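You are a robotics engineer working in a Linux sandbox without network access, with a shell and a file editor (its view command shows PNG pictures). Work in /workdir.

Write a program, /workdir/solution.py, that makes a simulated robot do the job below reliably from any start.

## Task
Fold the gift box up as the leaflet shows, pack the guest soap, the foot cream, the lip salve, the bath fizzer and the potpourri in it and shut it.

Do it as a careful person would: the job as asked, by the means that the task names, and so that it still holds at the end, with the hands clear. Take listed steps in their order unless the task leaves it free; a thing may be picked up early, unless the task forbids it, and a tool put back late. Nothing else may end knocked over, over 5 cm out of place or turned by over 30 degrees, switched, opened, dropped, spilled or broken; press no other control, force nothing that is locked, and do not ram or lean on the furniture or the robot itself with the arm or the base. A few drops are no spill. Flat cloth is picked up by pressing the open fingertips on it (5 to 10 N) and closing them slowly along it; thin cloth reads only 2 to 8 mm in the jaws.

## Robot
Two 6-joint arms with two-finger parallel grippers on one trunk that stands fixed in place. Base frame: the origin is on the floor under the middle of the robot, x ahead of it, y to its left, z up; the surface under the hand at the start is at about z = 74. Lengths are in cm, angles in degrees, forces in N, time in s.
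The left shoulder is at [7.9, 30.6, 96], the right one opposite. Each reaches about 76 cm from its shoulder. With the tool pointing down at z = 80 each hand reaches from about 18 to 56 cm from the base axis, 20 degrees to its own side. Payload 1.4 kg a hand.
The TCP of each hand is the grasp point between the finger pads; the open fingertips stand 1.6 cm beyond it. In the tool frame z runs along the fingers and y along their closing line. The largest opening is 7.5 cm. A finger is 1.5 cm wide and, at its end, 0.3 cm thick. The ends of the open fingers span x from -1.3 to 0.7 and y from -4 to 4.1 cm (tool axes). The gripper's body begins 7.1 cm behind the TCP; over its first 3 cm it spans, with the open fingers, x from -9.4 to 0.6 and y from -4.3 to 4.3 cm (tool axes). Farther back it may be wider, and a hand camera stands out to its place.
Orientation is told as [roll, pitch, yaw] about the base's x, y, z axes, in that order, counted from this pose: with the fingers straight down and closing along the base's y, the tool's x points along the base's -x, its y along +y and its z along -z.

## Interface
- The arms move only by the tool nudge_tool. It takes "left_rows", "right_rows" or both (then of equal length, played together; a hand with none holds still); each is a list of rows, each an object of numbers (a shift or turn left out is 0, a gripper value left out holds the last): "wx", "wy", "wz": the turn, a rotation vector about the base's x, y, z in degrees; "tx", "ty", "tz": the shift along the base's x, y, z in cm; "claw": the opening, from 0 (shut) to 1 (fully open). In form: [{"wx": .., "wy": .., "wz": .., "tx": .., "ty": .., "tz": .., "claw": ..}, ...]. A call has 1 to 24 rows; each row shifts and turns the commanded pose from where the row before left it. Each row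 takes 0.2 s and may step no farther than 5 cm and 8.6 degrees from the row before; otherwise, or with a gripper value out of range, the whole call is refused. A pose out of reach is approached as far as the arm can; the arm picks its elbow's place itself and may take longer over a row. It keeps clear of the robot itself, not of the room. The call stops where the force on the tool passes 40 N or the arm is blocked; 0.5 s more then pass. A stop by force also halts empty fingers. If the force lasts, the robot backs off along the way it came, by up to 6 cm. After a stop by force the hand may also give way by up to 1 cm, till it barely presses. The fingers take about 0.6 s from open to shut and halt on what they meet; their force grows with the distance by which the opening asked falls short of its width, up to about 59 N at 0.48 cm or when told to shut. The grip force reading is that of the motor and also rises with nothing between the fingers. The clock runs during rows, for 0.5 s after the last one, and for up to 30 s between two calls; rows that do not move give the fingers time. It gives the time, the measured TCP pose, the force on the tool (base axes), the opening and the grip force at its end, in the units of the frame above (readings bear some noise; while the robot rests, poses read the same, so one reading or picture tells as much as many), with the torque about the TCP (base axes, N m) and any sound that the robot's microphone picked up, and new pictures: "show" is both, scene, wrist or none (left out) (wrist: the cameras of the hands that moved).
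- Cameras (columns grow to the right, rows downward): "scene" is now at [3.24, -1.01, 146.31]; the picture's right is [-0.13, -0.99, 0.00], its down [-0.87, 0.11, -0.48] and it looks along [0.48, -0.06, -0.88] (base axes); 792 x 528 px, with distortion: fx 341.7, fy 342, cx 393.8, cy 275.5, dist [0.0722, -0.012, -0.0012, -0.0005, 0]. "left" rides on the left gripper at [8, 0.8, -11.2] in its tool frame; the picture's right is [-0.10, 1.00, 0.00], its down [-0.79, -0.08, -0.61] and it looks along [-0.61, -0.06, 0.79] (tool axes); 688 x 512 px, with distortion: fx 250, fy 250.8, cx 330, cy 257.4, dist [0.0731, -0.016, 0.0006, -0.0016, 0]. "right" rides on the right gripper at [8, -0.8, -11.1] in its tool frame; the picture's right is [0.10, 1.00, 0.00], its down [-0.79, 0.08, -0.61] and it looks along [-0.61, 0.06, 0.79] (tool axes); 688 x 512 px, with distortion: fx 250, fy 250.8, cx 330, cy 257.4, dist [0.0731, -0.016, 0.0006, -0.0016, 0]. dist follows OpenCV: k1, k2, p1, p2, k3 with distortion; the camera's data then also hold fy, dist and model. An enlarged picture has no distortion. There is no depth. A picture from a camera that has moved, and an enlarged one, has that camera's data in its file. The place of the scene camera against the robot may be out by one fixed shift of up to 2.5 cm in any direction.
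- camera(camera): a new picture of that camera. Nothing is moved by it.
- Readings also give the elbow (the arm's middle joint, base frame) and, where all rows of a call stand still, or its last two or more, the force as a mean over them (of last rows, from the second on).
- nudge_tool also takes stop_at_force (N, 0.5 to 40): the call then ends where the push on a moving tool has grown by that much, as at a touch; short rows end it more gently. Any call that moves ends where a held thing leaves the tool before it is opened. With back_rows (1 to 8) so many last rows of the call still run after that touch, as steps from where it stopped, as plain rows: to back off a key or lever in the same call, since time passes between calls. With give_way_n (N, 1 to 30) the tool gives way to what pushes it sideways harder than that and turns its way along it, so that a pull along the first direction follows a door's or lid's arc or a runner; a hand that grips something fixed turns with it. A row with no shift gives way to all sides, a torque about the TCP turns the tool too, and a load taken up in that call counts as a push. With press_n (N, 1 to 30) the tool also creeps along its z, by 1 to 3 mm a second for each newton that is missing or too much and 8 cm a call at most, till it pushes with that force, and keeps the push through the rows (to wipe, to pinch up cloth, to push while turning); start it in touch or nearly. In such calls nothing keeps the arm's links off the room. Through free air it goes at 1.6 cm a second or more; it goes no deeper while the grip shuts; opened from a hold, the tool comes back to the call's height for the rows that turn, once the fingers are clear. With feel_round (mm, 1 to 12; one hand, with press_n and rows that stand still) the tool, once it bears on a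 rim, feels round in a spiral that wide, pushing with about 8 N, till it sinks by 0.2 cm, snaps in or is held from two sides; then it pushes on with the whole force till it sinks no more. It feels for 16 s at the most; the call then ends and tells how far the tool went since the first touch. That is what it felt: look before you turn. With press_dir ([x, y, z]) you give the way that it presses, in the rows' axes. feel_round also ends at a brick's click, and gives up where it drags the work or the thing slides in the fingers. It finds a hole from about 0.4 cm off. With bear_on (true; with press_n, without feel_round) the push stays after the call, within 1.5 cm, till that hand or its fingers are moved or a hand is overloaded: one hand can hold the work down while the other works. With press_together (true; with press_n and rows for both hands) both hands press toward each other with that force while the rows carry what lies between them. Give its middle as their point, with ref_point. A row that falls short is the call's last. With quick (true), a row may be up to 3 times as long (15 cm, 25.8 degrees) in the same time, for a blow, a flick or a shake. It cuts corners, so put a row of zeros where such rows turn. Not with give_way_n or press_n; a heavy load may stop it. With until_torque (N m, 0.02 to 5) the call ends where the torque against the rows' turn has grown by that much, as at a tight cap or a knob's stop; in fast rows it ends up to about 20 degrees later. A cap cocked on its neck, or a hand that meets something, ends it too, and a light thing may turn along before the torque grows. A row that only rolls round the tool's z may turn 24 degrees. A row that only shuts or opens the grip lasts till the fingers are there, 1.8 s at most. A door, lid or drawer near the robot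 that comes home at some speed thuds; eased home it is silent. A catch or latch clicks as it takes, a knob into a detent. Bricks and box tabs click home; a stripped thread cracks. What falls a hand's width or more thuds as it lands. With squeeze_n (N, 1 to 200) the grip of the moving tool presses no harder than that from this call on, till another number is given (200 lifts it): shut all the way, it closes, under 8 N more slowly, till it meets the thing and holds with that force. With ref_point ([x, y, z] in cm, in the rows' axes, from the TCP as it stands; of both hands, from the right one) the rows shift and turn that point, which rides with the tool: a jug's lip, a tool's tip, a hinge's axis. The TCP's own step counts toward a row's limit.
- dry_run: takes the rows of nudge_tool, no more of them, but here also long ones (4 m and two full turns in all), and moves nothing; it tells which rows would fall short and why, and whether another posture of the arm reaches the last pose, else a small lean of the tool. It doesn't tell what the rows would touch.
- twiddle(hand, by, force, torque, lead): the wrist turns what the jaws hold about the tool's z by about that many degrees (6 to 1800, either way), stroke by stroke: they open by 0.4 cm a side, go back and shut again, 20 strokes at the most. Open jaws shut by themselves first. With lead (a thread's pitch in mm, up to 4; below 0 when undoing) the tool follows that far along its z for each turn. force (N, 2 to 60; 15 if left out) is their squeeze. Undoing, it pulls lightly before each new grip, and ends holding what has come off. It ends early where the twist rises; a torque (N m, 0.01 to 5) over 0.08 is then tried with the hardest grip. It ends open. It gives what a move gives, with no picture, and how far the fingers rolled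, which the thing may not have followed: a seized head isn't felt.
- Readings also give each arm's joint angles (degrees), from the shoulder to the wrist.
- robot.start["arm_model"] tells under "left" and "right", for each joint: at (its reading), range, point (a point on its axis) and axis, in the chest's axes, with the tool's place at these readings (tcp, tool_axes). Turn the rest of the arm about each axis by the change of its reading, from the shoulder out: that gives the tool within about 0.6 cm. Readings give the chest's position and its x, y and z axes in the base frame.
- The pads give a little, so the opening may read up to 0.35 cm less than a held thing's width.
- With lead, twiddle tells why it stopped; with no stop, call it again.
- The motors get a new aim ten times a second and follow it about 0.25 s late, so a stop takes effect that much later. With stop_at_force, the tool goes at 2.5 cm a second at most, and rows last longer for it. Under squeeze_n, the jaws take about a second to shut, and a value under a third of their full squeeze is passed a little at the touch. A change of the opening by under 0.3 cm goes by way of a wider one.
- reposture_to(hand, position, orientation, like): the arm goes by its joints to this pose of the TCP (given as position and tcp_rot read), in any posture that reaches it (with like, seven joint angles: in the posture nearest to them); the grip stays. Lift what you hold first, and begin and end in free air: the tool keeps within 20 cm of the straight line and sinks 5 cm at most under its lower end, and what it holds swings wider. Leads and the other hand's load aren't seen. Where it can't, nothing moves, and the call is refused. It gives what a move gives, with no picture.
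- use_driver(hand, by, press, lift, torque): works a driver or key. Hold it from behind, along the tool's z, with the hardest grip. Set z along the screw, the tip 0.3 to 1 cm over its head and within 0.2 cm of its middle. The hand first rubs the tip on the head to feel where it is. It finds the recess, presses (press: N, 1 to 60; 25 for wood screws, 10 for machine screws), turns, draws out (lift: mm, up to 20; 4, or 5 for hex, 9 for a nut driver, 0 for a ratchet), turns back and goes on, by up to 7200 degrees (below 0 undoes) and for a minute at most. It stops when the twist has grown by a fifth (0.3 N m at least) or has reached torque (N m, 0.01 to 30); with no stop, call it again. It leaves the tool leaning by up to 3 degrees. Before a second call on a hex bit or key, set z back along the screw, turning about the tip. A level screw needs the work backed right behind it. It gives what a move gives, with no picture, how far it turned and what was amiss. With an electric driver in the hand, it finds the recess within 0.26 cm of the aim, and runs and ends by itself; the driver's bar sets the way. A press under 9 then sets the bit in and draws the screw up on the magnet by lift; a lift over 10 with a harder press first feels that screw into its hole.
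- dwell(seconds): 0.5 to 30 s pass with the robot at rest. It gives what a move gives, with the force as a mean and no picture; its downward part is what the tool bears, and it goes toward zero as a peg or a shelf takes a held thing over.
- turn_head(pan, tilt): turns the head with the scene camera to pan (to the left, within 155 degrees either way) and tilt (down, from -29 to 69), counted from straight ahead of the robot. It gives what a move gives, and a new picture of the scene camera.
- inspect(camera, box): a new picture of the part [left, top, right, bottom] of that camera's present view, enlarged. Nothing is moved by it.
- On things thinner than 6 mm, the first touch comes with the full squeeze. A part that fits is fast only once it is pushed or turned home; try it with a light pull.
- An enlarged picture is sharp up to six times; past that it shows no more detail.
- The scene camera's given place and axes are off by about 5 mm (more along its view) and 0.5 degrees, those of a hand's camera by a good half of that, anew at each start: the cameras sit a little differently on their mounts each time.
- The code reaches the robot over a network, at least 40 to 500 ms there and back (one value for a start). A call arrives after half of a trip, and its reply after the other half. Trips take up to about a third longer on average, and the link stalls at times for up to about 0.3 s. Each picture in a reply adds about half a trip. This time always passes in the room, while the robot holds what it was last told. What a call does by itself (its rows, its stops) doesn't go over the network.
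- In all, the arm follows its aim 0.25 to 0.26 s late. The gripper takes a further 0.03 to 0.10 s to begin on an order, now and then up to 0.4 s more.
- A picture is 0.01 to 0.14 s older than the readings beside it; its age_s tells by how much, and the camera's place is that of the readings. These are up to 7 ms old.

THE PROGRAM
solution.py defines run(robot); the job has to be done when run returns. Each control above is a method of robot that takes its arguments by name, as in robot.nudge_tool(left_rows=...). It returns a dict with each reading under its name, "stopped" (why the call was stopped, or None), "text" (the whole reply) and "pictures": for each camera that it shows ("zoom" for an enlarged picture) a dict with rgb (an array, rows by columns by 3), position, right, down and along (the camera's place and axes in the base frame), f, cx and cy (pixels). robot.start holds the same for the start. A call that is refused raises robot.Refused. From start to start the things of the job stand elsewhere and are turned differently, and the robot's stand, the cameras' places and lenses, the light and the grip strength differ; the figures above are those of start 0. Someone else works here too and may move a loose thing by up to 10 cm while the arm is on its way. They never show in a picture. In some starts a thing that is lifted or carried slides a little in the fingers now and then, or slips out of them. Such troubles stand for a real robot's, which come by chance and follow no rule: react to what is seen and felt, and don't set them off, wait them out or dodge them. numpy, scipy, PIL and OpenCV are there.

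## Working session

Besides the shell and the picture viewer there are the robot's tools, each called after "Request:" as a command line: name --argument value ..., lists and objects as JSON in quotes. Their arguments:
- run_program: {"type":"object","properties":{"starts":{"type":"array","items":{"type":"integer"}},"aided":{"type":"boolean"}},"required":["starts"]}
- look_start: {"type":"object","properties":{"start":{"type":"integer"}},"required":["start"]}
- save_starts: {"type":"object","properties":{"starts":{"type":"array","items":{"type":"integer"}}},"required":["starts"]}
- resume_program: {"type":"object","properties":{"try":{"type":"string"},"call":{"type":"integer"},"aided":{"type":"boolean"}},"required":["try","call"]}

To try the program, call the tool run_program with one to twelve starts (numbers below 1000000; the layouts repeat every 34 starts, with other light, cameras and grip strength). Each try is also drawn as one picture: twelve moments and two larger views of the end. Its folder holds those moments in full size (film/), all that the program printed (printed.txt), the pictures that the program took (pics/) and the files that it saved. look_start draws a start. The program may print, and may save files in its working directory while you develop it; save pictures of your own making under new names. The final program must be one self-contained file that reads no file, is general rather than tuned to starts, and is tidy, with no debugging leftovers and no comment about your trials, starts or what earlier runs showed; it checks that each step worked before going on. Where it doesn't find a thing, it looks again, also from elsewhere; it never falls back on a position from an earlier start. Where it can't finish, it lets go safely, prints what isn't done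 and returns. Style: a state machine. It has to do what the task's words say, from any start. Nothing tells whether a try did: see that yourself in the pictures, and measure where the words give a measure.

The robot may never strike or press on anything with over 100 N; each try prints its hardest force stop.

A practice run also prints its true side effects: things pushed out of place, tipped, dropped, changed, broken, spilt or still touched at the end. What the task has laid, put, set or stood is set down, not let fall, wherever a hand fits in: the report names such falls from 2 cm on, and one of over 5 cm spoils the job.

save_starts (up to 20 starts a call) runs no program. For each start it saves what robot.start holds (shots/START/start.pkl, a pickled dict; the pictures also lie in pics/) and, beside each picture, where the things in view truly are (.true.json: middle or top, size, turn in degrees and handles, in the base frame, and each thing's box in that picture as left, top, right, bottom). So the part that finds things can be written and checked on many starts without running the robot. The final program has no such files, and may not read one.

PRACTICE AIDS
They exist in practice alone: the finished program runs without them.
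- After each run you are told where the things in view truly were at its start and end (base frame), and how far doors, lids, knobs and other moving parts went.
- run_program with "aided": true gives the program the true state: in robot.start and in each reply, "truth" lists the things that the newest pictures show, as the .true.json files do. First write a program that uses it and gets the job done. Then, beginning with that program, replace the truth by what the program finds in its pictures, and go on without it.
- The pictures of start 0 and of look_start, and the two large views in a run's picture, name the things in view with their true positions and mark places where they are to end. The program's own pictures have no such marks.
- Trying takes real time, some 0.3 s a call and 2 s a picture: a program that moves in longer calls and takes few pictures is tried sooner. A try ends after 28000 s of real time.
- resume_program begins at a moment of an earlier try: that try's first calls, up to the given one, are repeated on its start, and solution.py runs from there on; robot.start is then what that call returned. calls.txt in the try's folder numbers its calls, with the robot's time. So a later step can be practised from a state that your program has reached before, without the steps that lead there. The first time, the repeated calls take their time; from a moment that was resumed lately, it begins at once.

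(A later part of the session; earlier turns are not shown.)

Request:
run_program --starts '[14,18,44,53,51,37,41,34,42,45]' --aided true

```text
start 14: the program ran to its end; ended at 1116 s after 494 calls; force stops 0; side effects: none; picture: runs/064_start14/film.png
truly, at the start (base frame, cm): gift box middle [46.8, -8.5, 74.1], turned 23.0 degrees; guest soap middle [65.0, -44.0, 75.0], turned 57.0 degrees; gift box inside top [46.7, -8.4, 74.3], turned 23.0 degrees; foot cream middle [49.7, -44.0, 75.0], turned 113.0 degrees; lip salve middle [68.0, -7.4, 74.8], turned 39.0 degrees; bath fizzer middle [46.3, 40.9, 75.0], turned 60.0 degrees; potpourri middle [65.7, 39.3, 75.0], turned 174.0 degrees; gift box left side middle [36.5, -12.9, 74.1], turned to 0.0 degrees (shut 90.0, open 0.0); gift box left front ear middle [41.0, -23.7, 74.1], turned to -0.0 degrees (shut 90.0, open 0.0); gift box left back ear middle [31.9, -2.1, 74.1], turned to 0.0 degrees (shut 90.0, open 0.0); gift box lid flap middle [33.7, 22.5, 74.1], turned to 0.0 degrees (shut 90.0, open 0.0); gift box front wall middle [51.4, -19.3, 74.1], turned to -0.0 degrees (shut 90.0, open 0.0); gift box back wall middle [42.2, 2.3, 74.1], turned to -0.0 degrees (shut 90.0, open 0.0); gift box wall top middle [52.5, -22.0, 74.1], turned to -0.0 degrees (shut 90.0, open 0.0); gift box left lid wing middle [28.4, 8.9, 74.1], turned to 0.0 degrees (shut 90.0, open 0.0); gift box inner wall middle [53.6, -24.6, 74.1], turned to -0.0 degrees (shut 90.0, open 0.0)
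truly, at the end (base frame, cm): gift box middle [36.9, -1.4, 74.1], turned 0.0 degrees; guest soap middle [40.7, -5.1, 75.3], turned 89.0 degrees; foot cream middle [33.4, -6.6, 75.3], turned 179.0 degrees; lip salve middle [36.6, -1.3, 75.1], turned 70.0 degrees; bath fizzer middle [32.8, 2.9, 75.3], turned -45.0 degrees; potpourri middle [41.1, 3.1, 75.3], turned -180.0 degrees; gift box wall top middle [36.9, -10.2, 79.3], turned to 87.0 degrees (shut 90.0, open 0.0)
truly, parts that move: gift box left side turns from 90 (shut) to 0 (open) degrees: 0 at the start, -0.2 to 154.4 on the way, 90.4 at the end; gift box left front ear turns from 90 (shut) to 0 (open) degrees: -0 at the start, -56.2 to 154.7 on the way, 89.6 at the end; gift box left back ear turns from 90 (shut) to 0 (open) degrees: 0 at the start, -56.2 to 154.3 on the way, 89.5 at the end; gift box lid flap turns from 90 (shut) to 0 (open) degrees: 0 at the start, -21.8 to 106.6 on the way, 85.1 at the end; gift box front wall turns from 90 (shut) to 0 (open) degrees: -0 at the start, -0.3 to 90.5 on the way, 89.5 at the end; gift box back wall turns from 90 (shut) to 0 (open) degrees: -0 at the start, -2.3 to 90.5 on the way, 87.6 at the end; gift box wall top turns from 90 (shut) to 0 (open) degrees: -0 at the start, -0 to 97.2 on the way, 87 at the end; gift box left lid wing turns from 90 (shut) to 0 (open) degrees: 0 at the start, 0 to 151.6 on the way, 88.5 at the end

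start 18: the program ran to its end; ended at 1148 s after 505 calls; force stops 0; side effects: none; picture: runs/064_start18/film.png
truly, at the start (base frame, cm): gift box middle [39.6, -1.7, 74.1], turned -13.0 degrees; guest soap middle [46.5, -38.8, 75.0], turned -6.0 degrees; gift box inside top [39.6, -1.6, 74.3], turned -13.0 degrees; foot cream middle [33.3, -29.7, 75.0], turned 123.0 degrees; lip salve middle [33.1, -41.6, 74.8], turned -133.0 degrees; bath fizzer middle [33.3, 50.7, 75.0], turned -109.0 degrees; potpourri middle [27.2, 33.1, 75.0], turned -2.0 degrees; gift box left back ear middle [31.2, 12.1, 74.1], turned to 0.0 degrees (shut 90.0, open 0.0); gift box inner wall middle [35.7, -18.8, 74.1], turned to 0.0 degrees (shut 90.0, open 0.0); gift box wall top middle [36.3, -16.0, 74.1], turned to -0.0 degrees (shut 90.0, open 0.0); gift box front wall middle [37.0, -13.2, 74.1], turned to -0.0 degrees (shut 90.0, open 0.0); gift box back wall middle [42.1, 9.7, 74.1], turned to -0.0 degrees (shut 90.0, open 0.0); gift box left lid wing middle [34.7, 23.2, 74.1], turned to 0.0 degrees (shut 90.0, open 0.0); gift box left side middle [28.6, 0.7, 74.1], turned to 0.0 degrees (shut 90.0, open 0.0); gift box left front ear middle [26.0, -10.7, 74.1], turned to -0.0 degrees (shut 90.0, open 0.0); gift box right front ear middle [47.9, -15.7, 74.1], turned to -0.0 degrees (shut 90.0, open 0.0)
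truly, at the end (base frame, cm): gift box middle [39.0, -0.8, 74.1], turned -1.0 degrees; guest soap middle [43.5, -5.4, 75.3], turned 89.0 degrees; foot cream middle [36.0, -6.3, 75.3], turned 179.0 degrees; bath fizzer middle [34.0, 3.4, 75.3], turned 129.0 degrees; potpourri middle [43.0, 2.1, 75.3], turned 179.0 degrees; gift box left front ear middle [33.1, -9.6, 76.7], turned to 89.6 degrees (shut 90.0, open 0.0); gift box wall top middle [38.8, -9.7, 79.3], turned to 86.1 degrees (shut 90.0, open 0.0)
truly, parts that move: gift box left back ear turns from 90 (shut) to 0 (open) degrees: 0 at the start, -31.4 to 153.4 on the way, 89.5 at the end; gift box inner wall turns from 90 (shut) to 0 (open) degrees: 0 at the start, 0 to 107.8 on the way, 93.1 at the end; gift box wall top turns from 90 (shut) to 0 (open) degrees: -0 at the start, -0 to 97.5 on the way, 86.1 at the end; gift box front wall turns from 90 (shut) to 0 (open) degrees: -0 at the start, -0.3 to 90.6 on the way, 89.5 at the end; gift box back wall turns from 90 (shut) to 0 (open) degrees: -0 at the start, -1.8 to 90.5 on the way, 87.6 at the end; gift box left lid wing turns from 90 (shut) to 0 (open) degrees: 0 at the start, 0 to 152.3 on the way, 88.1 at the end; gift box left side turns from 90 (shut) to 0 (open) degrees: 0 at the start, 0 to 147.7 on the way, 89.7 at the end; gift box left front ear turns from 90 (shut) to 0 (open) degrees: -0 at the start, -31.4 to 155.2 on the way, 89.6 at the end
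ears: the card is not in the jaws
ears: the card is not in the jaws

start 44: the program ran to its end; ended at 1123 s after 507 calls; force stops 0; side effects: none; picture: runs/064_start44/film.png
truly, at the start (base frame, cm): gift box middle [46.1, -20.2, 74.1], turned 5.0 degrees; guest soap middle [29.6, -52.1, 75.0], turned -151.0 degrees; gift box inside top [46.1, -20.0, 74.3], turned 5.0 degrees; foot cream middle [68.3, -36.6, 75.0], turned -134.0 degrees; lip salve middle [42.3, -50.5, 74.8], turned 36.0 degrees; bath fizzer middle [36.4, 32.7, 75.0], turned -43.0 degrees; potpourri middle [43.1, 22.7, 75.0], turned 120.0 degrees; gift box left front ear middle [35.9, -32.8, 74.1], turned to -0.0 degrees (shut 90.0, open 0.0); gift box left lid wing middle [34.0, 2.2, 74.1], turned to 0.0 degrees (shut 90.0, open 0.0); gift box left side middle [34.9, -21.1, 74.1], turned to 0.0 degrees (shut 90.0, open 0.0); gift box front wall middle [47.1, -31.8, 74.1], turned to -0.0 degrees (shut 90.0, open 0.0); gift box wall top middle [47.3, -34.7, 74.1], turned to -0.0 degrees (shut 90.0, open 0.0); gift box inner wall middle [47.6, -37.6, 74.1], turned to 0.0 degrees (shut 90.0, open 0.0); gift box left back ear middle [33.9, -9.5, 74.1], turned to 0.0 degrees (shut 90.0, open 0.0); gift box lid middle [44.2, 2.7, 74.1], turned to 0.0 degrees (shut 90.0, open 0.0); gift box lid flap middle [43.2, 13.4, 74.1], turned to 0.0 degrees (shut 90.0, open 0.0)
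truly, at the end (base frame, cm): gift box middle [37.6, -1.8, 74.1], turned -3.0 degrees; guest soap middle [41.5, -6.0, 75.3], turned -93.0 degrees; foot cream middle [34.0, -7.2, 75.3], turned 177.0 degrees; lip salve middle [37.1, -1.7, 75.1], turned 109.0 degrees; bath fizzer middle [33.9, 2.5, 75.3], turned -138.0 degrees; potpourri middle [42.3, 2.5, 75.3], turned -3.0 degrees; gift box left front ear middle [31.4, -10.3, 76.7], turned to 89.6 degrees (shut 90.0, open 0.0); gift box wall top middle [37.1, -10.7, 79.3], turned to 85.8 degrees (shut 90.0, open 0.0); gift box front wall middle [37.1, -11.0, 76.7], turned to 89.5 degrees (shut 90.0, open 0.0); gift box inner wall middle [37.1, -10.3, 76.8], turned to 93.4 degrees (shut 90.0, open 0.0)
truly, parts that move: gift box left front ear turns from 90 (shut) to 0 (open) degrees: -0 at the start, -29.8 to 155.1 on the way, 89.6 at the end; gift box left lid wing turns from 90 (shut) to 0 (open) degrees: 0 at the start, 0 to 148.4 on the way, 88 at the end; gift box left side turns from 90 (shut) to 0 (open) degrees: 0 at the start, 0 to 147.3 on the way, 89.7 at the end; gift box front wall turns from 90 (shut) to 0 (open) degrees: -0 at the start, -0.3 to 90.6 on the way, 89.5 at the end; gift box wall top turns from 90 (shut) to 0 (open) degrees: -0 at the start, -0 to 96.4 on the way, 85.8 at the end; gift box inner wall turns from 90 (shut) to 0 (open) degrees: 0 at the start, 0 to 111.4 on the way, 93.4 at the end; gift box left back ear turns from 90 (shut) to 0 (open) degrees: 0 at the start, -29.7 to 153.5 on the way, 89.5 at the end; gift box lid turns from 90 (shut) to 0 (open) degrees: 0 at the start, -2.1 to 94.6 on the way, 94.5 at the end
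pack: the guest soap is not in the jaws

start 53: the program ran to its end; ended at 1077 s after 504 calls; force stops 0; side effects: none; picture: runs/064_start53/film.png
truly, at the start (base frame, cm): gift box middle [47.6, -13.7, 74.1], turned 3.0 degrees; guest soap middle [62.9, -43.7, 75.0], turned 123.0 degrees; gift box inside top [47.5, -13.5, 74.3], turned 3.0 degrees; foot cream middle [35.5, -40.6, 75.0], turned 119.0 degrees; lip salve middle [66.5, -27.2, 74.8], turned 59.0 degrees; bath fizzer middle [44.0, 44.0, 75.0], turned 11.0 degrees; potpourri middle [54.5, 26.7, 75.0], turned 135.0 degrees; gift box left lid wing middle [36.0, 8.9, 74.1], turned to 0.0 degrees (shut 90.0, open 0.0); gift box left back ear middle [35.7, -2.7, 74.1], turned to 0.0 degrees (shut 90.0, open 0.0); gift box lid middle [46.2, 9.2, 74.1], turned to 0.0 degrees (shut 90.0, open 0.0); gift box lid flap middle [45.5, 19.9, 74.1], turned to 0.0 degrees (shut 90.0, open 0.0); gift box back wall middle [46.8, -2.0, 74.1], turned to -0.0 degrees (shut 90.0, open 0.0); gift box left side middle [36.4, -14.4, 74.1], turned to 0.0 degrees (shut 90.0, open 0.0); gift box right lid wing middle [56.3, 10.2, 74.1], turned to 0.0 degrees (shut 90.0, open 0.0); gift box right back ear middle [58.0, -1.3, 74.1], turned to 0.0 degrees (shut 90.0, open 0.0); gift box left front ear middle [37.1, -26.1, 74.1], turned to -0.0 degrees (shut 90.0, open 0.0)
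truly, at the end (base frame, cm): gift box middle [37.4, -0.8, 74.1], turned 0.0 degrees; bath fizzer middle [32.9, 3.3, 75.3], turned -149.0 degrees; gift box left front ear middle [31.8, -9.7, 76.7], turned to 89.6 degrees (shut 90.0, open 0.0); gift box wall top middle [37.5, -9.6, 79.3], turned to 87.3 degrees (shut 90.0, open 0.0)
truly, parts that move: gift box left lid wing turns from 90 (shut) to 0 (open) degrees: 0 at the start, 0 to 148.1 on the way, 88 at the end; gift box left back ear turns from 90 (shut) to 0 (open) degrees: 0 at the start, -28.7 to 153.9 on the way, 89.5 at the end; gift box lid turns from 90 (shut) to 0 (open) degrees: 0 at the start, -2.3 to 94.6 on the way, 94.5 at the end; gift box lid flap turns from 90 (shut) to 0 (open) degrees: 0 at the start, -22.4 to 108.9 on the way, 85 at the end; gift box back wall turns from 90 (shut) to 0 (open) degrees: -0 at the start, -2.3 to 90.5 on the way, 87.6 at the end; gift box left side turns from 90 (shut) to 0 (open) degrees: 0 at the start, -0.3 to 147.1 on the way, 89.7 at the end; gift box right lid wing turns from 90 (shut) to 0 (open) degrees: 0 at the start, -0.2 to 151.2 on the way, 87.7 at the end; gift box right back ear turns from 90 (shut) to 0 (open) degrees: 0 at the start, -15.5 to 148.9 on the way, 89.5 at the end
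clear: the bath fizzer is not in the jaws

start 51: the program ran to its end; ended at 1005 s after 467 calls; force stops 0; side effects: none; picture: runs/064_start51/film.png
truly, at the start (base frame, cm): gift box middle [40.6, -6.1, 74.1], turned 21.0 degrees; guest soap middle [55.8, -32.1, 75.0], turned -103.0 degrees; gift box inside top [40.5, -5.9, 74.3], turned 21.0 degrees; foot cream middle [45.5, -32.4, 75.0], turned -32.0 degrees; lip salve middle [63.8, -22.6, 74.8], turned -176.0 degrees; bath fizzer middle [41.2, 51.2, 75.0], turned 120.0 degrees; potpourri middle [48.9, 37.9, 75.0], turned 25.0 degrees; gift box left lid wing middle [22.7, 11.9, 74.1], turned to 0.0 degrees (shut 90.0, open 0.0); gift box lid middle [32.3, 15.3, 74.1], turned to 0.0 degrees (shut 90.0, open 0.0); gift box left back ear middle [25.9, 0.7, 74.1], turned to 0.0 degrees (shut 90.0, open 0.0); gift box back wall middle [36.4, 4.8, 74.1], turned to -0.0 degrees (shut 90.0, open 0.0); gift box lid flap middle [28.4, 25.3, 74.1], turned to 0.0 degrees (shut 90.0, open 0.0); gift box right lid wing middle [41.7, 19.3, 74.1], turned to 0.0 degrees (shut 90.0, open 0.0); gift box right back ear middle [46.8, 8.8, 74.1], turned to 0.0 degrees (shut 90.0, open 0.0); gift box left side middle [30.2, -10.2, 74.1], turned to 0.0 degrees (shut 90.0, open 0.0); gift box left front ear middle [34.4, -21.1, 74.1], turned to -0.0 degrees (shut 90.0, open 0.0)
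truly, at the end (base frame, cm): gift box middle [37.3, -1.9, 74.1], turned -2.0 degrees; guest soap middle [41.1, -5.8, 75.3], turned -92.0 degrees; foot cream middle [34.4, -6.9, 75.3], turned -2.0 degrees; lip salve middle [36.3, -2.0, 75.1], turned -131.0 degrees; bath fizzer middle [32.7, 3.0, 75.3], turned -1.0 degrees; potpourri middle [41.5, 2.5, 75.3], turned 178.0 degrees; gift box left front ear middle [31.3, -10.5, 76.7], turned to 89.6 degrees (shut 90.0, open 0.0); gift box wall top middle [37.0, -10.7, 79.3], turned to 86.9 degrees (shut 90.0, open 0.0); gift box front wall middle [37.0, -11.0, 76.7], turned to 89.5 degrees (shut 90.0, open 0.0)
truly, parts that move: gift box left lid wing turns from 90 (shut) to 0 (open) degrees: 0 at the start, 0 to 151.8 on the way, 88 at the end; gift box lid turns from 90 (shut) to 0 (open) degrees: 0 at the start, -2.7 to 94.6 on the way, 94.5 at the end; gift box left back ear turns from 90 (shut) to 0 (open) degrees: 0 at the start, -29.1 to 154.3 on the way, 89.5 at the end; gift box back wall turns from 90 (shut) to 0 (open) degrees: -0 at the start, -2 to 90.5 on the way, 87.6 at the end; gift box lid flap turns from 90 (shut) to 0 (open) degrees: 0 at the start, -20.8 to 105 on the way, 85 at the end; gift box right lid wing turns from 90 (shut) to 0 (open) degrees: 0 at the start, 0 to 149.6 on the way, 88.2 at the end; gift box right back ear turns from 90 (shut) to 0 (open) degrees: 0 at the start, -15 to 154.1 on the way, 89.5 at the end; gift box left side turns from 90 (shut) to 0 (open) degrees: 0 at the start, 0 to 147.1 on the way, 89.7 at the end

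start 37: the program ran to its end; ended at 1109 s after 506 calls; force stops 0; side effects: none; picture: runs/064_start37/film.png
truly, at the start (base frame, cm): gift box middle [43.6, -15.7, 74.1], turned -17.0 degrees; guest soap middle [35.7, -46.4, 75.0], turned -35.0 degrees; gift box inside top [43.6, -15.5, 74.3], turned -17.0 degrees; foot cream middle [49.3, -47.5, 75.0], turned 84.0 degrees; lip salve middle [73.8, -29.7, 74.8], turned -96.0 degrees; bath fizzer middle [40.7, 25.8, 75.0], turned 86.0 degrees; potpourri middle [53.4, 29.1, 75.0], turned 90.0 degrees; gift box left front ear middle [29.3, -23.5, 74.1], turned to -0.0 degrees (shut 90.0, open 0.0); gift box front wall middle [40.0, -26.9, 74.1], turned to -0.0 degrees (shut 90.0, open 0.0); gift box wall top middle [39.2, -29.6, 74.1], turned to -0.0 degrees (shut 90.0, open 0.0); gift box inner wall middle [38.3, -32.3, 74.1], turned to 0.0 degrees (shut 90.0, open 0.0); gift box left side middle [32.9, -12.3, 74.1], turned to 0.0 degrees (shut 90.0, open 0.0); gift box right front ear middle [50.7, -30.3, 74.1], turned to -0.0 degrees (shut 90.0, open 0.0); gift box left back ear middle [36.4, -1.2, 74.1], turned to 0.0 degrees (shut 90.0, open 0.0); gift box right side middle [54.3, -19.1, 74.1], turned to 0.0 degrees (shut 90.0, open 0.0); gift box back wall middle [47.1, -4.5, 74.1], turned to -0.0 degrees (shut 90.0, open 0.0)
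truly, at the end (base frame, cm): gift box middle [38.2, -0.3, 74.1], turned -1.0 degrees; bath fizzer middle [34.1, 3.8, 75.3], turned 25.0 degrees; gift box left front ear middle [32.3, -9.0, 76.7], turned to 89.6 degrees (shut 90.0, open 0.0); gift box left back ear middle [32.6, 8.7, 76.7], turned to 89.5 degrees (shut 90.0, open 0.0); gift box wall top middle [38.0, -9.1, 79.3], turned to 87.7 degrees (shut 90.0, open 0.0)
truly, parts that move: gift box left front ear turns from 90 (shut) to 0 (open) degrees: -0 at the start, -31.8 to 155 on the way, 89.6 at the end; gift box front wall turns from 90 (shut) to 0 (open) degrees: -0 at the start, -0.2 to 90.6 on the way, 89.5 at the end; gift box wall top turns from 90 (shut) to 0 (open) degrees: -0 at the start, -0 to 96.9 on the way, 87.7 at the end; gift box inner wall turns from 90 (shut) to 0 (open) degrees: 0 at the start, 0 to 110.4 on the way, 91.8 at the end; gift box left side turns from 90 (shut) to 0 (open) degrees: 0 at the start, 0 to 147.8 on the way, 89.7 at the end; gift box right front ear turns from 90 (shut) to 0 (open) degrees: -0 at the start, -20.9 to 149.1 on the way, 89.6 at the end; gift box left back ear turns from 90 (shut) to 0 (open) degrees: 0 at the start, -31.8 to 155.6 on the way, 89.5 at the end; gift box right side turns from 90 (shut) to 0 (open) degrees: 0 at the start, 0 to 143.8 on the way, 89 at the end

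start 41: the program ran to its end; ended at 1110 s after 512 calls; force stops 0; side effects: none; picture: runs/064_start41/film.png
truly, at the start (base frame, cm): gift box middle [36.7, 12.2, 74.1], turned -160.0 degrees; guest soap middle [29.0, -30.3, 75.0], turned 86.0 degrees; gift box inside top [36.8, 12.0, 74.3], turned -160.0 degrees; foot cream middle [38.1, -39.5, 75.0], turned 28.0 degrees; lip salve middle [60.8, -30.4, 74.8], turned 6.0 degrees; bath fizzer middle [37.7, 38.4, 75.0], turned 51.0 degrees; potpourri middle [51.9, 36.1, 75.0], turned -179.0 degrees; gift box right side middle [26.2, 8.3, 74.1], turned to 0.0 degrees (shut 90.0, open 0.0); gift box right front ear middle [22.2, 19.4, 74.1], turned to -0.0 degrees (shut 90.0, open 0.0); gift box front wall middle [32.7, 23.2, 74.1], turned to -0.0 degrees (shut 90.0, open 0.0); gift box right back ear middle [30.2, -2.6, 74.1], turned to 0.0 degrees (shut 90.0, open 0.0); gift box back wall middle [40.7, 1.1, 74.1], turned to -0.0 degrees (shut 90.0, open 0.0); gift box wall top middle [31.8, 25.9, 74.1], turned to -0.0 degrees (shut 90.0, open 0.0); gift box left side middle [47.3, 16.0, 74.1], turned to 0.0 degrees (shut 90.0, open 0.0); gift box inner wall middle [30.8, 28.6, 74.1], turned to 0.0 degrees (shut 90.0, open 0.0); gift box left front ear middle [43.3, 27.0, 74.1], turned to -0.0 degrees (shut 90.0, open 0.0)
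truly, at the end (base frame, cm): gift box middle [36.9, -0.7, 74.1], turned -176.0 degrees; guest soap middle [40.8, 3.2, 75.3], turned -86.0 degrees; gift box inside top [37.0, -0.8, 74.3], turned -176.0 degrees; foot cream middle [33.2, 4.1, 75.3], turned 3.0 degrees; lip salve middle [36.5, -0.8, 75.1], turned 38.0 degrees; bath fizzer middle [32.5, -5.4, 75.3], turned 24.0 degrees; potpourri middle [40.7, -4.8, 75.3], turned -176.0 degrees; gift box right front ear middle [30.6, 7.8, 76.7], turned to 89.6 degrees (shut 90.0, open 0.0); gift box wall top middle [36.4, 8.2, 79.3], turned to 86.7 degrees (shut 90.0, open 0.0); gift box right back ear middle [31.7, -9.9, 76.7], turned to 89.5 degrees (shut 90.0, open 0.0); gift box front wall middle [36.3, 8.5, 76.7], turned to 89.4 degrees (shut 90.0, open 0.0)
truly, parts that move: gift box right side turns from 90 (shut) to 0 (open) degrees: 0 at the start, 0 to 147 on the way, 89 at the end; gift box right front ear turns from 90 (shut) to 0 (open) degrees: -0 at the start, -28.8 to 153.6 on the way, 89.6 at the end; gift box front wall turns from 90 (shut) to 0 (open) degrees: -0 at the start, -0.1 to 90.5 on the way, 89.4 at the end; gift box right back ear turns from 90 (shut) to 0 (open) degrees: 0 at the start, -28.7 to 154.7 on the way, 89.5 at the end; gift box back wall turns from 90 (shut) to 0 (open) degrees: -0 at the start, -1.8 to 90.5 on the way, 87.6 at the end; gift box wall top turns from 90 (shut) to 0 (open) degrees: -0 at the start, -0 to 95.3 on the way, 86.7 at the end; gift box left side turns from 90 (shut) to 0 (open) degrees: 0 at the start, 0 to 144.1 on the way, 89 at the end; gift box inner wall turns from 90 (shut) to 0 (open) degrees: 0 at the start, 0 to 107.8 on the way, 92.5 at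 the end
pack: stopped in row 7 (left hand): the held thing left the tool; the commanded pose is now the measured one

start 34: the program ran to its end; ended at 1175 s after 479 calls; force stops 0; side effects: none; picture: runs/064_start34/film.png
truly, at the start (base frame, cm): gift box middle [42.8, -14.4, 74.1], turned -22.0 degrees; guest soap middle [36.8, -38.8, 75.0], turned -4.0 degrees; gift box inside top [42.8, -14.3, 74.3], turned -22.0 degrees; foot cream middle [54.9, -48.8, 75.0], turned -142.0 degrees; lip salve middle [57.5, -39.0, 74.8], turned -171.0 degrees; bath fizzer middle [49.0, 37.0, 75.0], turned 44.0 degrees; potpourri middle [28.2, 11.4, 75.0], turned 17.0 degrees; gift box left back ear middle [36.7, 0.6, 74.1], turned to 0.0 degrees (shut 90.0, open 0.0); gift box left side middle [32.4, -10.2, 74.1], turned to 0.0 degrees (shut 90.0, open 0.0); gift box left lid wing middle [42.0, 11.0, 74.1], turned to 0.0 degrees (shut 90.0, open 0.0); gift box back wall middle [47.1, -3.5, 74.1], turned to -0.0 degrees (shut 90.0, open 0.0); gift box left front ear middle [28.0, -21.1, 74.1], turned to -0.0 degrees (shut 90.0, open 0.0); gift box lid middle [51.3, 6.9, 74.1], turned to 0.0 degrees (shut 90.0, open 0.0); gift box inner wall middle [36.2, -30.6, 74.1], turned to 0.0 degrees (shut 90.0, open 0.0); gift box wall top middle [37.3, -28.0, 74.1], turned to -0.0 degrees (shut 90.0, open 0.0); gift box front wall middle [38.4, -25.3, 74.1], turned to -0.0 degrees (shut 90.0, open 0.0)
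truly, at the end (base frame, cm): gift box middle [37.9, -0.5, 74.1], turned 0.0 degrees; guest soap middle [42.5, -4.3, 75.3], turned 90.0 degrees; lip salve middle [36.8, -0.4, 75.1], turned -110.0 degrees; bath fizzer middle [33.6, 4.0, 75.3], turned -47.0 degrees; potpourri middle [42.0, 3.0, 75.3], turned -1.0 degrees; gift box left front ear middle [32.2, -9.4, 76.7], turned to 89.6 degrees (shut 90.0, open 0.0); gift box wall top middle [37.9, -9.4, 79.3], turned to 87.0 degrees (shut 90.0, open 0.0)
truly, parts that move: gift box left back ear turns from 90 (shut) to 0 (open) degrees: 0 at the start, -36.6 to 155.1 on the way, 89.5 at the end; gift box left side turns from 90 (shut) to 0 (open) degrees: 0 at the start, 0 to 149 on the way, 89.7 at the end; gift box left lid wing turns from 90 (shut) to 0 (open) degrees: 0 at the start, 0 to 150.1 on the way, 88.2 at the end; gift box back wall turns from 90 (shut) to 0 (open) degrees: -0 at the start, -2 to 90.5 on the way, 87.6 at the end; gift box left front ear turns from 90 (shut) to 0 (open) degrees: -0 at the start, -36.6 to 155.3 on the way, 89.6 at the end; gift box lid turns from 90 (shut) to 0 (open) degrees: 0 at the start, -2.7 to 94.6 on the way, 94.5 at the end; gift box inner wall turns from 90 (shut) to 0 (open) degrees: 0 at the start, 0 to 108.9 on the way, 92.2 at the end; gift box wall top turns from 90 (shut) to 0 (open) degrees: -0 at the start, -0 to 95.4 on the way, 87 at the end

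start 42: the program ran to its end; ended at 1278 s after 523 calls; force stops 0; side effects: none; picture: runs/064_start42/film.png
truly, at the start (base frame, cm): gift box middle [36.1, -15.5, 74.1], turned 2.0 degrees; guest soap middle [32.0, -46.9, 75.0], turned -132.0 degrees; gift box inside top [36.0, -15.3, 74.3], turned 2.0 degrees; foot cream middle [48.2, -41.7, 75.0], turned -42.0 degrees; lip salve middle [67.4, -35.0, 74.8], turned -157.0 degrees; bath fizzer middle [53.7, 27.3, 75.0], turned 59.0 degrees; potpourri middle [37.6, 29.6, 75.0], turned -145.0 degrees; gift box wall top middle [36.5, -30.1, 74.1], turned to -0.0 degrees (shut 90.0, open 0.0); gift box left lid wing middle [25.2, 7.5, 74.1], turned to 0.0 degrees (shut 90.0, open 0.0); gift box front wall middle [36.4, -27.2, 74.1], turned to -0.0 degrees (shut 90.0, open 0.0); gift box inner wall middle [36.5, -32.9, 74.1], turned to 0.0 degrees (shut 90.0, open 0.0); gift box left back ear middle [24.5, -4.1, 74.1], turned to 0.0 degrees (shut 90.0, open 0.0); gift box left front ear middle [25.2, -27.5, 74.1], turned to -0.0 degrees (shut 90.0, open 0.0); gift box lid middle [35.4, 7.4, 74.1], turned to 0.0 degrees (shut 90.0, open 0.0); gift box back wall middle [35.7, -3.8, 74.1], turned to -0.0 degrees (shut 90.0, open 0.0); gift box right front ear middle [47.6, -26.9, 74.1], turned to -0.0 degrees (shut 90.0, open 0.0)
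truly, at the end (base frame, cm): gift box middle [36.7, -0.2, 74.1], turned 1.0 degrees; guest soap middle [40.4, -3.8, 75.3], turned -90.0 degrees; lip salve middle [35.9, 0.1, 75.1], turned -126.0 degrees; bath fizzer middle [32.1, 4.2, 75.3], turned -58.0 degrees; potpourri middle [40.7, 4.4, 75.3], turned 1.0 degrees; gift box left front ear middle [31.1, -9.2, 76.7], turned to 89.6 degrees (shut 90.0, open 0.0); gift box wall top middle [36.8, -9.1, 79.3], turned to 85.9 degrees (shut 90.0, open 0.0)
truly, parts that move: gift box wall top turns from 90 (shut) to 0 (open) degrees: -0 at the start, -0 to 97.2 on the way, 85.9 at the end; gift box left lid wing turns from 90 (shut) to 0 (open) degrees: 0 at the start, 0 to 149.4 on the way, 88 at the end; gift box front wall turns from 90 (shut) to 0 (open) degrees: -0 at the start, -0.2 to 90.6 on the way, 89.5 at the end; gift box inner wall turns from 90 (shut) to 0 (open) degrees: 0 at the start, 0 to 109.4 on the way, 93.3 at the end; gift box left back ear turns from 90 (shut) to 0 (open) degrees: 0 at the start, -36.2 to 156.6 on the way, 89.5 at the end; gift box left front ear turns from 90 (shut) to 0 (open) degrees: -0 at the start, -36.2 to 153.6 on the way, 89.6 at the end; gift box lid turns from 90 (shut) to 0 (open) degrees: 0 at the start, -2.9 to 94.6 on the way, 94.5 at the end; gift box back wall turns from 90 (shut) to 0 (open) degrees: -0 at the start, -1.8 to 90.5 on the way, 87.6 at the end
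clear: the bath fizzer is not in the jaws

start 45: the program ran to its end; ended at 1069 s after 481 calls; force stops 0; side effects: none; picture: runs/064_start45/film.png
truly, at the start (base frame, cm): gift box middle [43.1, -12.8, 74.1], turned 44.0 degrees; guest soap middle [30.2, -38.3, 75.0], turned 104.0 degrees; gift box inside top [43.0, -12.7, 74.3], turned 44.0 degrees; foot cream middle [61.0, -40.4, 75.0], turned 150.0 degrees; lip salve middle [40.3, -37.4, 74.8], turned -17.0 degrees; bath fizzer middle [47.2, 15.4, 75.0], turned -73.0 degrees; potpourri middle [59.3, 38.5, 75.0], turned -12.0 degrees; gift box lid middle [27.3, 3.8, 74.1], turned to -0.0 degrees (shut 90.0, open 0.0); gift box lid flap middle [19.9, 11.6, 74.1], turned to 0.0 degrees (shut 90.0, open 0.0); gift box left lid wing middle [19.7, -3.0, 74.1], turned to 0.0 degrees (shut 90.0, open 0.0); gift box right lid wing middle [34.5, 11.1, 74.1], turned to 0.0 degrees (shut 90.0, open 0.0); gift box back wall middle [35.1, -4.3, 74.1], turned to -0.0 degrees (shut 90.0, open 0.0); gift box left back ear middle [27.0, -12.1, 74.1], turned to 0.0 degrees (shut 90.0, open 0.0); gift box right back ear middle [43.2, 3.4, 74.1], turned to 0.0 degrees (shut 90.0, open 0.0); gift box left side middle [35.0, -20.5, 74.1], turned to 0.0 degrees (shut 90.0, open 0.0); gift box left front ear middle [43.1, -29.0, 74.1], turned to -0.0 degrees (shut 90.0, open 0.0)
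truly, at the end (base frame, cm): gift box middle [37.1, -1.9, 74.1], turned 2.0 degrees; guest soap middle [41.7, -6.0, 75.3], turned -87.0 degrees; foot cream middle [34.1, -7.1, 75.3], turned -179.0 degrees; lip salve middle [36.5, -1.9, 75.1], turned 45.0 degrees; bath fizzer middle [32.9, 1.7, 75.3], turned -148.0 degrees; potpourri middle [40.9, 2.0, 75.3], turned 2.0 degrees; gift box left front ear middle [31.7, -11.0, 76.7], turned to 89.6 degrees (shut 90.0, open 0.0); gift box wall top middle [37.4, -10.8, 79.3], turned to 87.0 degrees (shut 90.0, open 0.0)
truly, parts that move: gift box lid turns from 90 (shut) to 0 (open) degrees: -0 at the start, -2 to 94.6 on the way, 94.5 at the end; gift box lid flap turns from 90 (shut) to 0 (open) degrees: 0 at the start, -21.8 to 104.8 on the way, 84.3 at the end; gift box left lid wing turns from 90 (shut) to 0 (open) degrees: 0 at the start, 0 to 147.4 on the way, 88 at the end; gift box right lid wing turns from 90 (shut) to 0 (open) degrees: 0 at the start, 0 to 150.1 on the way, 88.7 at the end; gift box back wall turns from 90 (shut) to 0 (open) degrees: -0 at the start, -1.9 to 90.5 on the way, 87.6 at the end; gift box left back ear turns from 90 (shut) to 0 (open) degrees: 0 at the start, -38.6 to 155.1 on the way, 89.5 at the end; gift box right back ear turns from 90 (shut) to 0 (open) degrees: 0 at the start, -19.5 to 151.5 on the way, 89.5 at the end; gift box left side turns from 90 (shut) to 0 (open) degrees: 0 at the start, 0 to 149.4 on the way, 89.7 at the end
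```

```bash
cd /workdir; for d in runs/064_*; do echo "$(basename $d) $(tail -1 $d/log.txt | cut -c9-150) | $(grep -c '=== shut' $d/log.txt) $(sed -n '/=== shut/,$p' $d/log.txt | grep -m1 MEAS | cut -c1-24) $(sed -n '/=== front/,/=== lid/p' $d/log.txt | grep -oE '[NF]be=[0-9]+' | tr '\n' ' ')"; done; grep -B7 "PRINT ears" runs/064_start18/log.txt | sed -E 's/ F\[[^]]*\]//g' | cut -c1-170
```

```text
064_start14 done call 494 t 1116 Ns=90 Fs=89 Nfe=90 Ffe=90 Nbe=90 Fbe=90 fw=90 top=87 in=92 bw=87 lid=94 Nw=88 Fw=89 flap=85 | 2 MEAS bw:33/34 lid:39/38  
064_start18 done call 505 t 1147 Ns=90 Fs=89 Nfe=90 Ffe=90 Nbe=90 Fbe=90 fw=90 top=86 in=93 bw=89 lid=94 Nw=88 Fw=88 flap=85 | 2 MEAS bw:35/39 lid:34/30  
064_start34 done call 479 t 1174 Ns=90 Fs=89 Nfe=90 Ffe=90 Nbe=90 Fbe=90 fw=89 top=87 in=92 bw=89 lid=94 Nw=88 Fw=88 flap=85 | 2 MEAS bw:38/37 lid:30/32  
064_start37 done call 506 t 1109 Ns=90 Fs=89 Nfe=90 Ffe=90 Nbe=90 Fbe=90 fw=90 top=88 in=92 bw=87 lid=94 Nw=88 Fw=88 flap=85 | 2 MEAS bw:37/38 lid:31/31  
064_start41 done call 512 t 1110 Ns=89 Fs=89 Nfe=90 Ffe=90 Nbe=90 Fbe=90 fw=89 top=87 in=92 bw=88 lid=94 Nw=88 Fw=88 flap=85 | 2 MEAS bw:32/36 lid:35/29  
064_start42 done call 523 t 1277 Ns=90 Fs=89 Nfe=90 Ffe=90 Nbe=90 Fbe=90 fw=90 top=86 in=93 bw=89 lid=94 Nw=88 Fw=88 flap=85 | 2 MEAS bw:32/38 lid:36/29  
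064_start44 done call 507 t 1123 Ns=90 Fs=89 Nfe=90 Ffe=90 Nbe=90 Fbe=90 fw=90 top=86 in=93 bw=88 lid=94 Nw=88 Fw=88 flap=85 | 2 MEAS bw:31/35 lid:36/31  
064_start45 done call 481 t 1069 Ns=90 Fs=89 Nfe=90 Ffe=90 Nbe=90 Fbe=90 fw=90 top=87 in=93 bw=88 lid=94 Nw=88 Fw=89 flap=84 | 2 MEAS bw:31/30 lid:41/42  
064_start51 done call 467 t 1005 Ns=90 Fs=89 Nfe=90 Ffe=90 Nbe=90 Fbe=90 fw=90 top=87 in=92 bw=87 lid=94 Nw=88 Fw=88 flap=85 | 2 MEAS bw:36/37 lid:32/32  
064_start53 done call 504 t 1077 Ns=90 Fs=89 Nfe=90 Ffe=90 Nbe=90 Fbe=90 fw=90 top=87 in=92 bw=87 lid=94 Nw=88 Fw=88 flap=85 | 2 MEAS bw:39/37 lid:34/37  
[149] turn_ear:120 l[5.1 5.8 2.8] e[-2.3 1.1 -0.1] r[2 4 -10] w0.31 box[36.2 1.4 6.]t1 Fs=86 Fbe=142
[150] turn_ear:121
[151] turn_ear:122 l[2.9 8.9 3.] e[-1.4 0.2 0.1] r[0 3 0] w0.20 box[36.2 1.4 6.] Fbe=86
[152] release:123 l[4.2 8.7 9.7] e[-0.2 -0. -0.2] w2.50 Fbe=84
[153] turn_ear:117 l[-9.9 11.7 9.] e[0. -0.2 0.] w4.52
[154] turn_ear:118 l[-11.1 11.6 3.6] e[-1.2 -0.2 0.7] r[-1 3 0] w4.52 Ns=71
[155] grip:110 l[-8. 11.9 2.7] e[-0.5 -0. -0.2] w0.00 box[36.1 1.4 7.] Nfe=-11
PRINT ears: the card is not in the jaws
--
[172] turn_ear:120 l[6.5 5.1 2.6] e[-1.4 0.6 -0.3] r[3 1 -7] w0.23 box[35.4 1.8 10.] Fbe=158
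[173] turn_ear:121
[174] turn_ear:122 l[3.1 9.2 3.] e[-1.3 0.6 0.1] r[1 3 1] w0.23 Fs=83 Nbe=-12 Fbe=90
[175] release:123 l[4.1 8.6 9.6] e[-0.3 -0. -0.3] w2.54
[176] turn_ear:117 l[-9.3 11.8 8.9] e[-0.2 -0.3 -0.1] w4.52
[177] turn_ear:118 l[-10.7 11.7 3.5] e[-1.7 -0.4 0.6] r[-2 4 0] w4.52 box[35.4 1.8 10.]t1 Ns=51 Nfe=-3 bw=-2
[178] grip:110 l[-8.1 11.9 2.9] e[-0.6 -0.1 0.] w0.00 box[35.4 1.8 10.] Ns=70 Nfe=-10
PRINT ears: the card is not in the jaws
```

View /workdir/runs/064_start41/film.png

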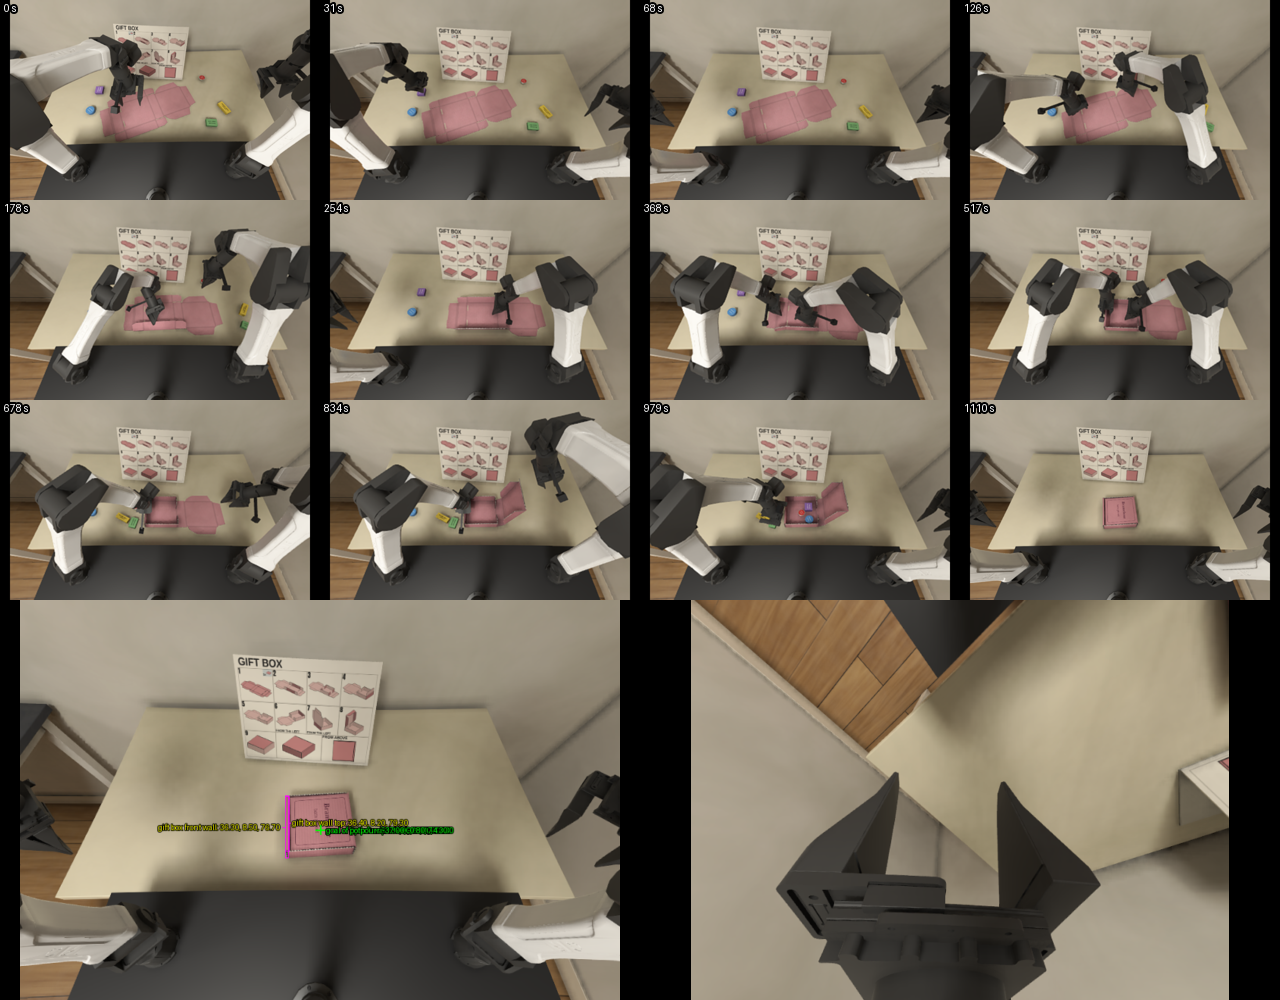

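```bash
cd /workdir && sed -n '/=== ears/,/=== front/p' runs/064_start18/log.txt | grep -E "===|LOOK|MEAS|press|turn_ear:(118|120)|grip" | sed -E 's/ F\[[^]]*\]//g' | cut -c1-150 | head -24; for d in runs/064_*; do echo "$(basename $d) $(sed -n '/=== ears/,/=== front/p' $d/log.txt | grep -E 'turn_ear:122' | grep -oE ' e\[[^]]*\]' | tr -d '\n') $(sed -n '/=== ears/,/=== front/p' $d/log.txt | grep LOOK | sed -E 's/.*LOOK \[[^ ]* [^ ]* ([^]]*)\].*/\1/' | tr '\n' ' ')"; done
```

```text
=== ears call 139 t 299
[141] LOOK [36.7 1.7 -0.3] err [-0.7 -0.2 -0.3] share 0.94
MEAS Ns:86/88? Nfe:-15/-14 Nbe:-14/-14 Fs:85/84? Ffe:-3/-4? Fbe:-3/-4?
[146] turn_ear:118 l[9.5 12.7 3.] e[0.1 -0.4 0.1] w4.49
[147] grip:110 l[8.8 12.7 2.6] e[0.1 -0.4 -0.3] w0.20 Fs=89 Fbe=-0
[148] turn_ear:120 l[5.3 6.8 2.5] w0.20 Fs=90 Fbe=118
[149] turn_ear:120 l[5.1 5.8 2.8] e[-2.3 1.1 -0.1] r[2 4 -10] w0.31 box[36.2 1.4 6.]t1 Fs=86 Fbe=142
[154] turn_ear:118 l[-11.1 11.6 3.6] e[-1.2 -0.2 0.7] r[-1 3 0] w4.52 Ns=71
[155] grip:110 l[-8. 11.9 2.7] e[-0.5 -0. -0.2] w0.00 box[36.1 1.4 7.] Nfe=-11
=== ears call 163 t 363
[165] LOOK [35.5 1.3 6.6] err [-0.6 -0.2 -0.4] share 0.67
MEAS Ns:69/70? Nfe:114/-11 Nbe:2/-13 Fs:86/84? Ffe:-3/-4? Fbe:84/84?
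[170] turn_ear:118 l[4.3 9.5 3.] e[-0.1 -0.3 0.1] w4.49
[171] grip:110 l[4.1 9.1 3.] e[-0.2 -0.1 0.1] w0.20 box[36.1 1.6 7.]
[172] turn_ear:120 l[6.5 5.1 2.6] e[-1.4 0.6 -0.3] r[3 1 -7] w0.23 box[35.4 1.8 10.] Fbe=158
[177] turn_ear:118 l[-10.7 11.7 3.5] e[-1.7 -0.4 0.6] r[-2 4 0] w4.52 box[35.4 1.8 10.]t1 Ns=51 Nfe=-3 bw=-2
[178] grip:110 l[-8.1 11.9 2.9] e[-0.6 -0.1 0.] w0.00 box[35.4 1.8 10.] Ns=70 Nfe=-10
=== ears call 186 t 421
[188] LOOK [34.8 1.5 10.4] err [-0.5 -0.2 0.4] share 0.84
MEAS Ns:69/70? Nfe:117/-10 Nbe:2/-12 Fs:85/83? Ffe:-3/-4? Fbe:89/90?
[190] grip:110 r[-9.4 -0.3 2.4] e[0.1 -0.3 0.1] w0.20 box[34.8 1.8 11.] Ns=84
[194] LOOK [36.4 1.5 0.4] err [-0.8 -0.2 -0.6] share 0.75
[199] turn_ear:118 l[-9.3 11.8 2.7] e[-0.3 -0.3 -0.2] w4.49
[200] grip:110 l[-7.7 11.6 2.8] e[-0.2 -0.3 -0.1] w0.20 box[36.9 1.8 1.] Ns=90 Nbe=21
064_start14  e[-0.6 0.3 0.2] e[-0.4 0.2 0.1] e[-1.3 -0.4 0.] e[-0.3 0. 0.] -0.7 0.8 -1.2 
064_start18  e[-1.4 0.2 0.1] e[-1.3 0.6 0.1] e[-0.6 -0.1 -0.2] e[-1.5 -0.3 0.] e[-0.2 0.1 0.1] -0.3 6.6 10.4 0.4 1.5 -1.5 
064_start34  e[-1. 0.2 -0.1] e[-0.2 0.1 -0.2] e[-0.9 -0.2 0.1] e[-0.2 0.2 -0.] 0.1 2.7 -0.3 
064_start37  e[-1.3 0.4 0.] e[-0.6 -0.2 -0.] e[-1.3 0.6 0.3] e[-0.8 -0.5 0.1] e[0.1 -0.1 0.] 0.3 3.7 6.7 4.4 
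064_start41  e[-0.4 0.1 0.2] e[-0.4 -0.1 0.] e[-0.5 -0.2 -0.] e[-0.4 -0.1 -0.2] -0.6 -2.9 -2.2 
064_start42  e[-1.5 0.5 0.1] e[-0.1 -1.1 1.] e[-1.4 0.5 0.2] e[-0.4 -0.1 -0.] e[-0.3 0. 0.3] -0.6 4.4 8.4 0.2 -1.5 
064_start44  e[-0.2 0.1 0.] e[-0.7 0.2 -0.2] e[-1.2 -0.3 0.1] e[-0.4 0.1 0.] -0.1 1.1 -1.3 
064_start45  e[-0.9 0.4 -0.1] e[-0.5 0. 0.] e[-0.5 -0.1 -0.] e[-0.1 0.1 -0.] -1.6 0.7 -1.3 
064_start51  e[-0. 0.1 0.1] e[-0.6 0.1 -0.2] e[-0.6 -0.1 0.1] e[0.1 0.3 0.] 0.4 2.1 -0. 
064_start53  e[-0.9 0.3 -0.] e[0.5 -0. -0.1] e[-0.5 -0.1 0.1] e[-0.4 0.3 0.] -0.2 1.4 -1.5 
```

```bash
cd /workdir && for n in 44 53 42 41; do echo == $n; grep -B5 -A4 "PRINT" runs/064_start$n/log.txt | sed -E 's/ F\[[^]]*\]//g' | grep -vE "back_off|park" | cut -c1-170; done
```

```text
== 44
[402] FIND cream scene [68.3 -36.7] err [0. -0.1] 0
PLAN guest soap right across 270 lean 10 head 298 -> [42.5 -3.] box[4.5 -3.3] 359 cpu 0.0
[404] FIND soap hand [29.7 -52.4] err [0.1 -0.3] 0
[405] transfer:121 r[29.7 -52.5 2.9] e[0. -0.1 -0.1] w7.45 soap[31.6 -57. 75.]-149
[406] transfer:124 r[29.6 -52.6 0.3] e[-0.1 -0.2 -0.2] w0.02 soap[33.1 -60.5 75.]-146
PRINT pack: the guest soap is not in the jaws
[408] release:123 l[-17.1 44.1 30.] e[0.2 -0. -0.] r[3 -3 0] MISS[-45 -7 93 86 92 -4] w5.02
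[409] rise:59 l[-17.1 44.1 30.] e[0.2 -0. -0.] r[3 -3 0] MISS[-45 -7 93 86 92 -4] w5.02
== 53
[62] FIND izzer scene [44.3 43.7] err [0.3 -0.3]
PLAN bath fizzer left across 0 lean 0 head 15 -> [40.5 48.] box[-3.5 62.] 30 cpu 0.0
[64] FIND izzer hand [44.4 43.6] err [0.4 -0.4]
[65] transfer:121 l[44.6 43.7 3.] e[0.2 0. 0.1] w7.46 izzer[43.3 51.4 75.]15
[66] transfer:124 l[44.4 43.9 0.3] e[-0. 0.2 -0.] w0.03 izzer[43.1 53.8 75.]15
PRINT clear: the bath fizzer is not in the jaws
[68] release:123 l[0.2 57.3 5.2] e[0. -0.1 -0.1] w2.04
[71] release:123 r[-27.2 -28.9 30.3] e[-0.1 0.1 0.1] r[-6 -6 0] MISS[-43 -8 94 86 90 2] w2.01
== 42
[61] FIND izzer scene [54.7 26.4] err [1. -0.9]
PLAN bath fizzer left across 0 lean 0 head 45 -> [49.5 48.] box[14.2 63.8] 30 cpu 0.1
[64] FIND izzer hand [55. 26.2] err [1.3 -1.1]
[65] transfer:121 l[54.9 26.2 3.1] e[-0.1 -0. 0.2] w7.46 izzer[52.9 36. 75.]62
[66] transfer:124 l[54.9 26.1 0.4] e[-0.1 -0.1 0.1] w0.00
PRINT clear: the bath fizzer is not in the jaws
[68] release:123 l[18.9 41.6 5.3] e[-0.2 -0.4 -0.1] w1.99
[69] rise:59 l[19.1 41.7 13.9] e[-0. -0.2 -0.1] r[-1 -4 1] MISS[0 59 36 82 90 45] w1.99
== 41
[387] FIND ourri hand [53.2 36.8] err [1.3 0.7] 0
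[388] transfer:121 l[53.5 36.8 3.3] e[0.3 -0. 0.3] w7.50
[389] transfer:124 l[53.4 36.7 0.6] e[0.2 -0.1 0.1] w4.45
[390] transfer:127 l[53.1 36.7 2.2] e[-0.1 -0.1 -0.3] w4.45 ourri[51.5 36. 76.6]-179t1
[391] fly:164 l[48.7 36.1 8.9] e[3.7 0.3 0.3] w2.67 ourri[51.5 36. 75.]-178 !!['stopped in row 7 (left hand): the held thing left the tool; the commanded pose is now the 
PRINT pack: stopped in row 7 (left hand): the held thing left the tool; the commanded pose is now the measured one
[393] release:123 l[10.1 -36.5 13.2] e[-0. 0.1 -0.6] w2.00
[396] release:123 r[-16.7 44.3 30.] e[0.1 0.2 0.] r[-2 3 0] MISS[-50 -5 90 86 89 -4] w5.00
```

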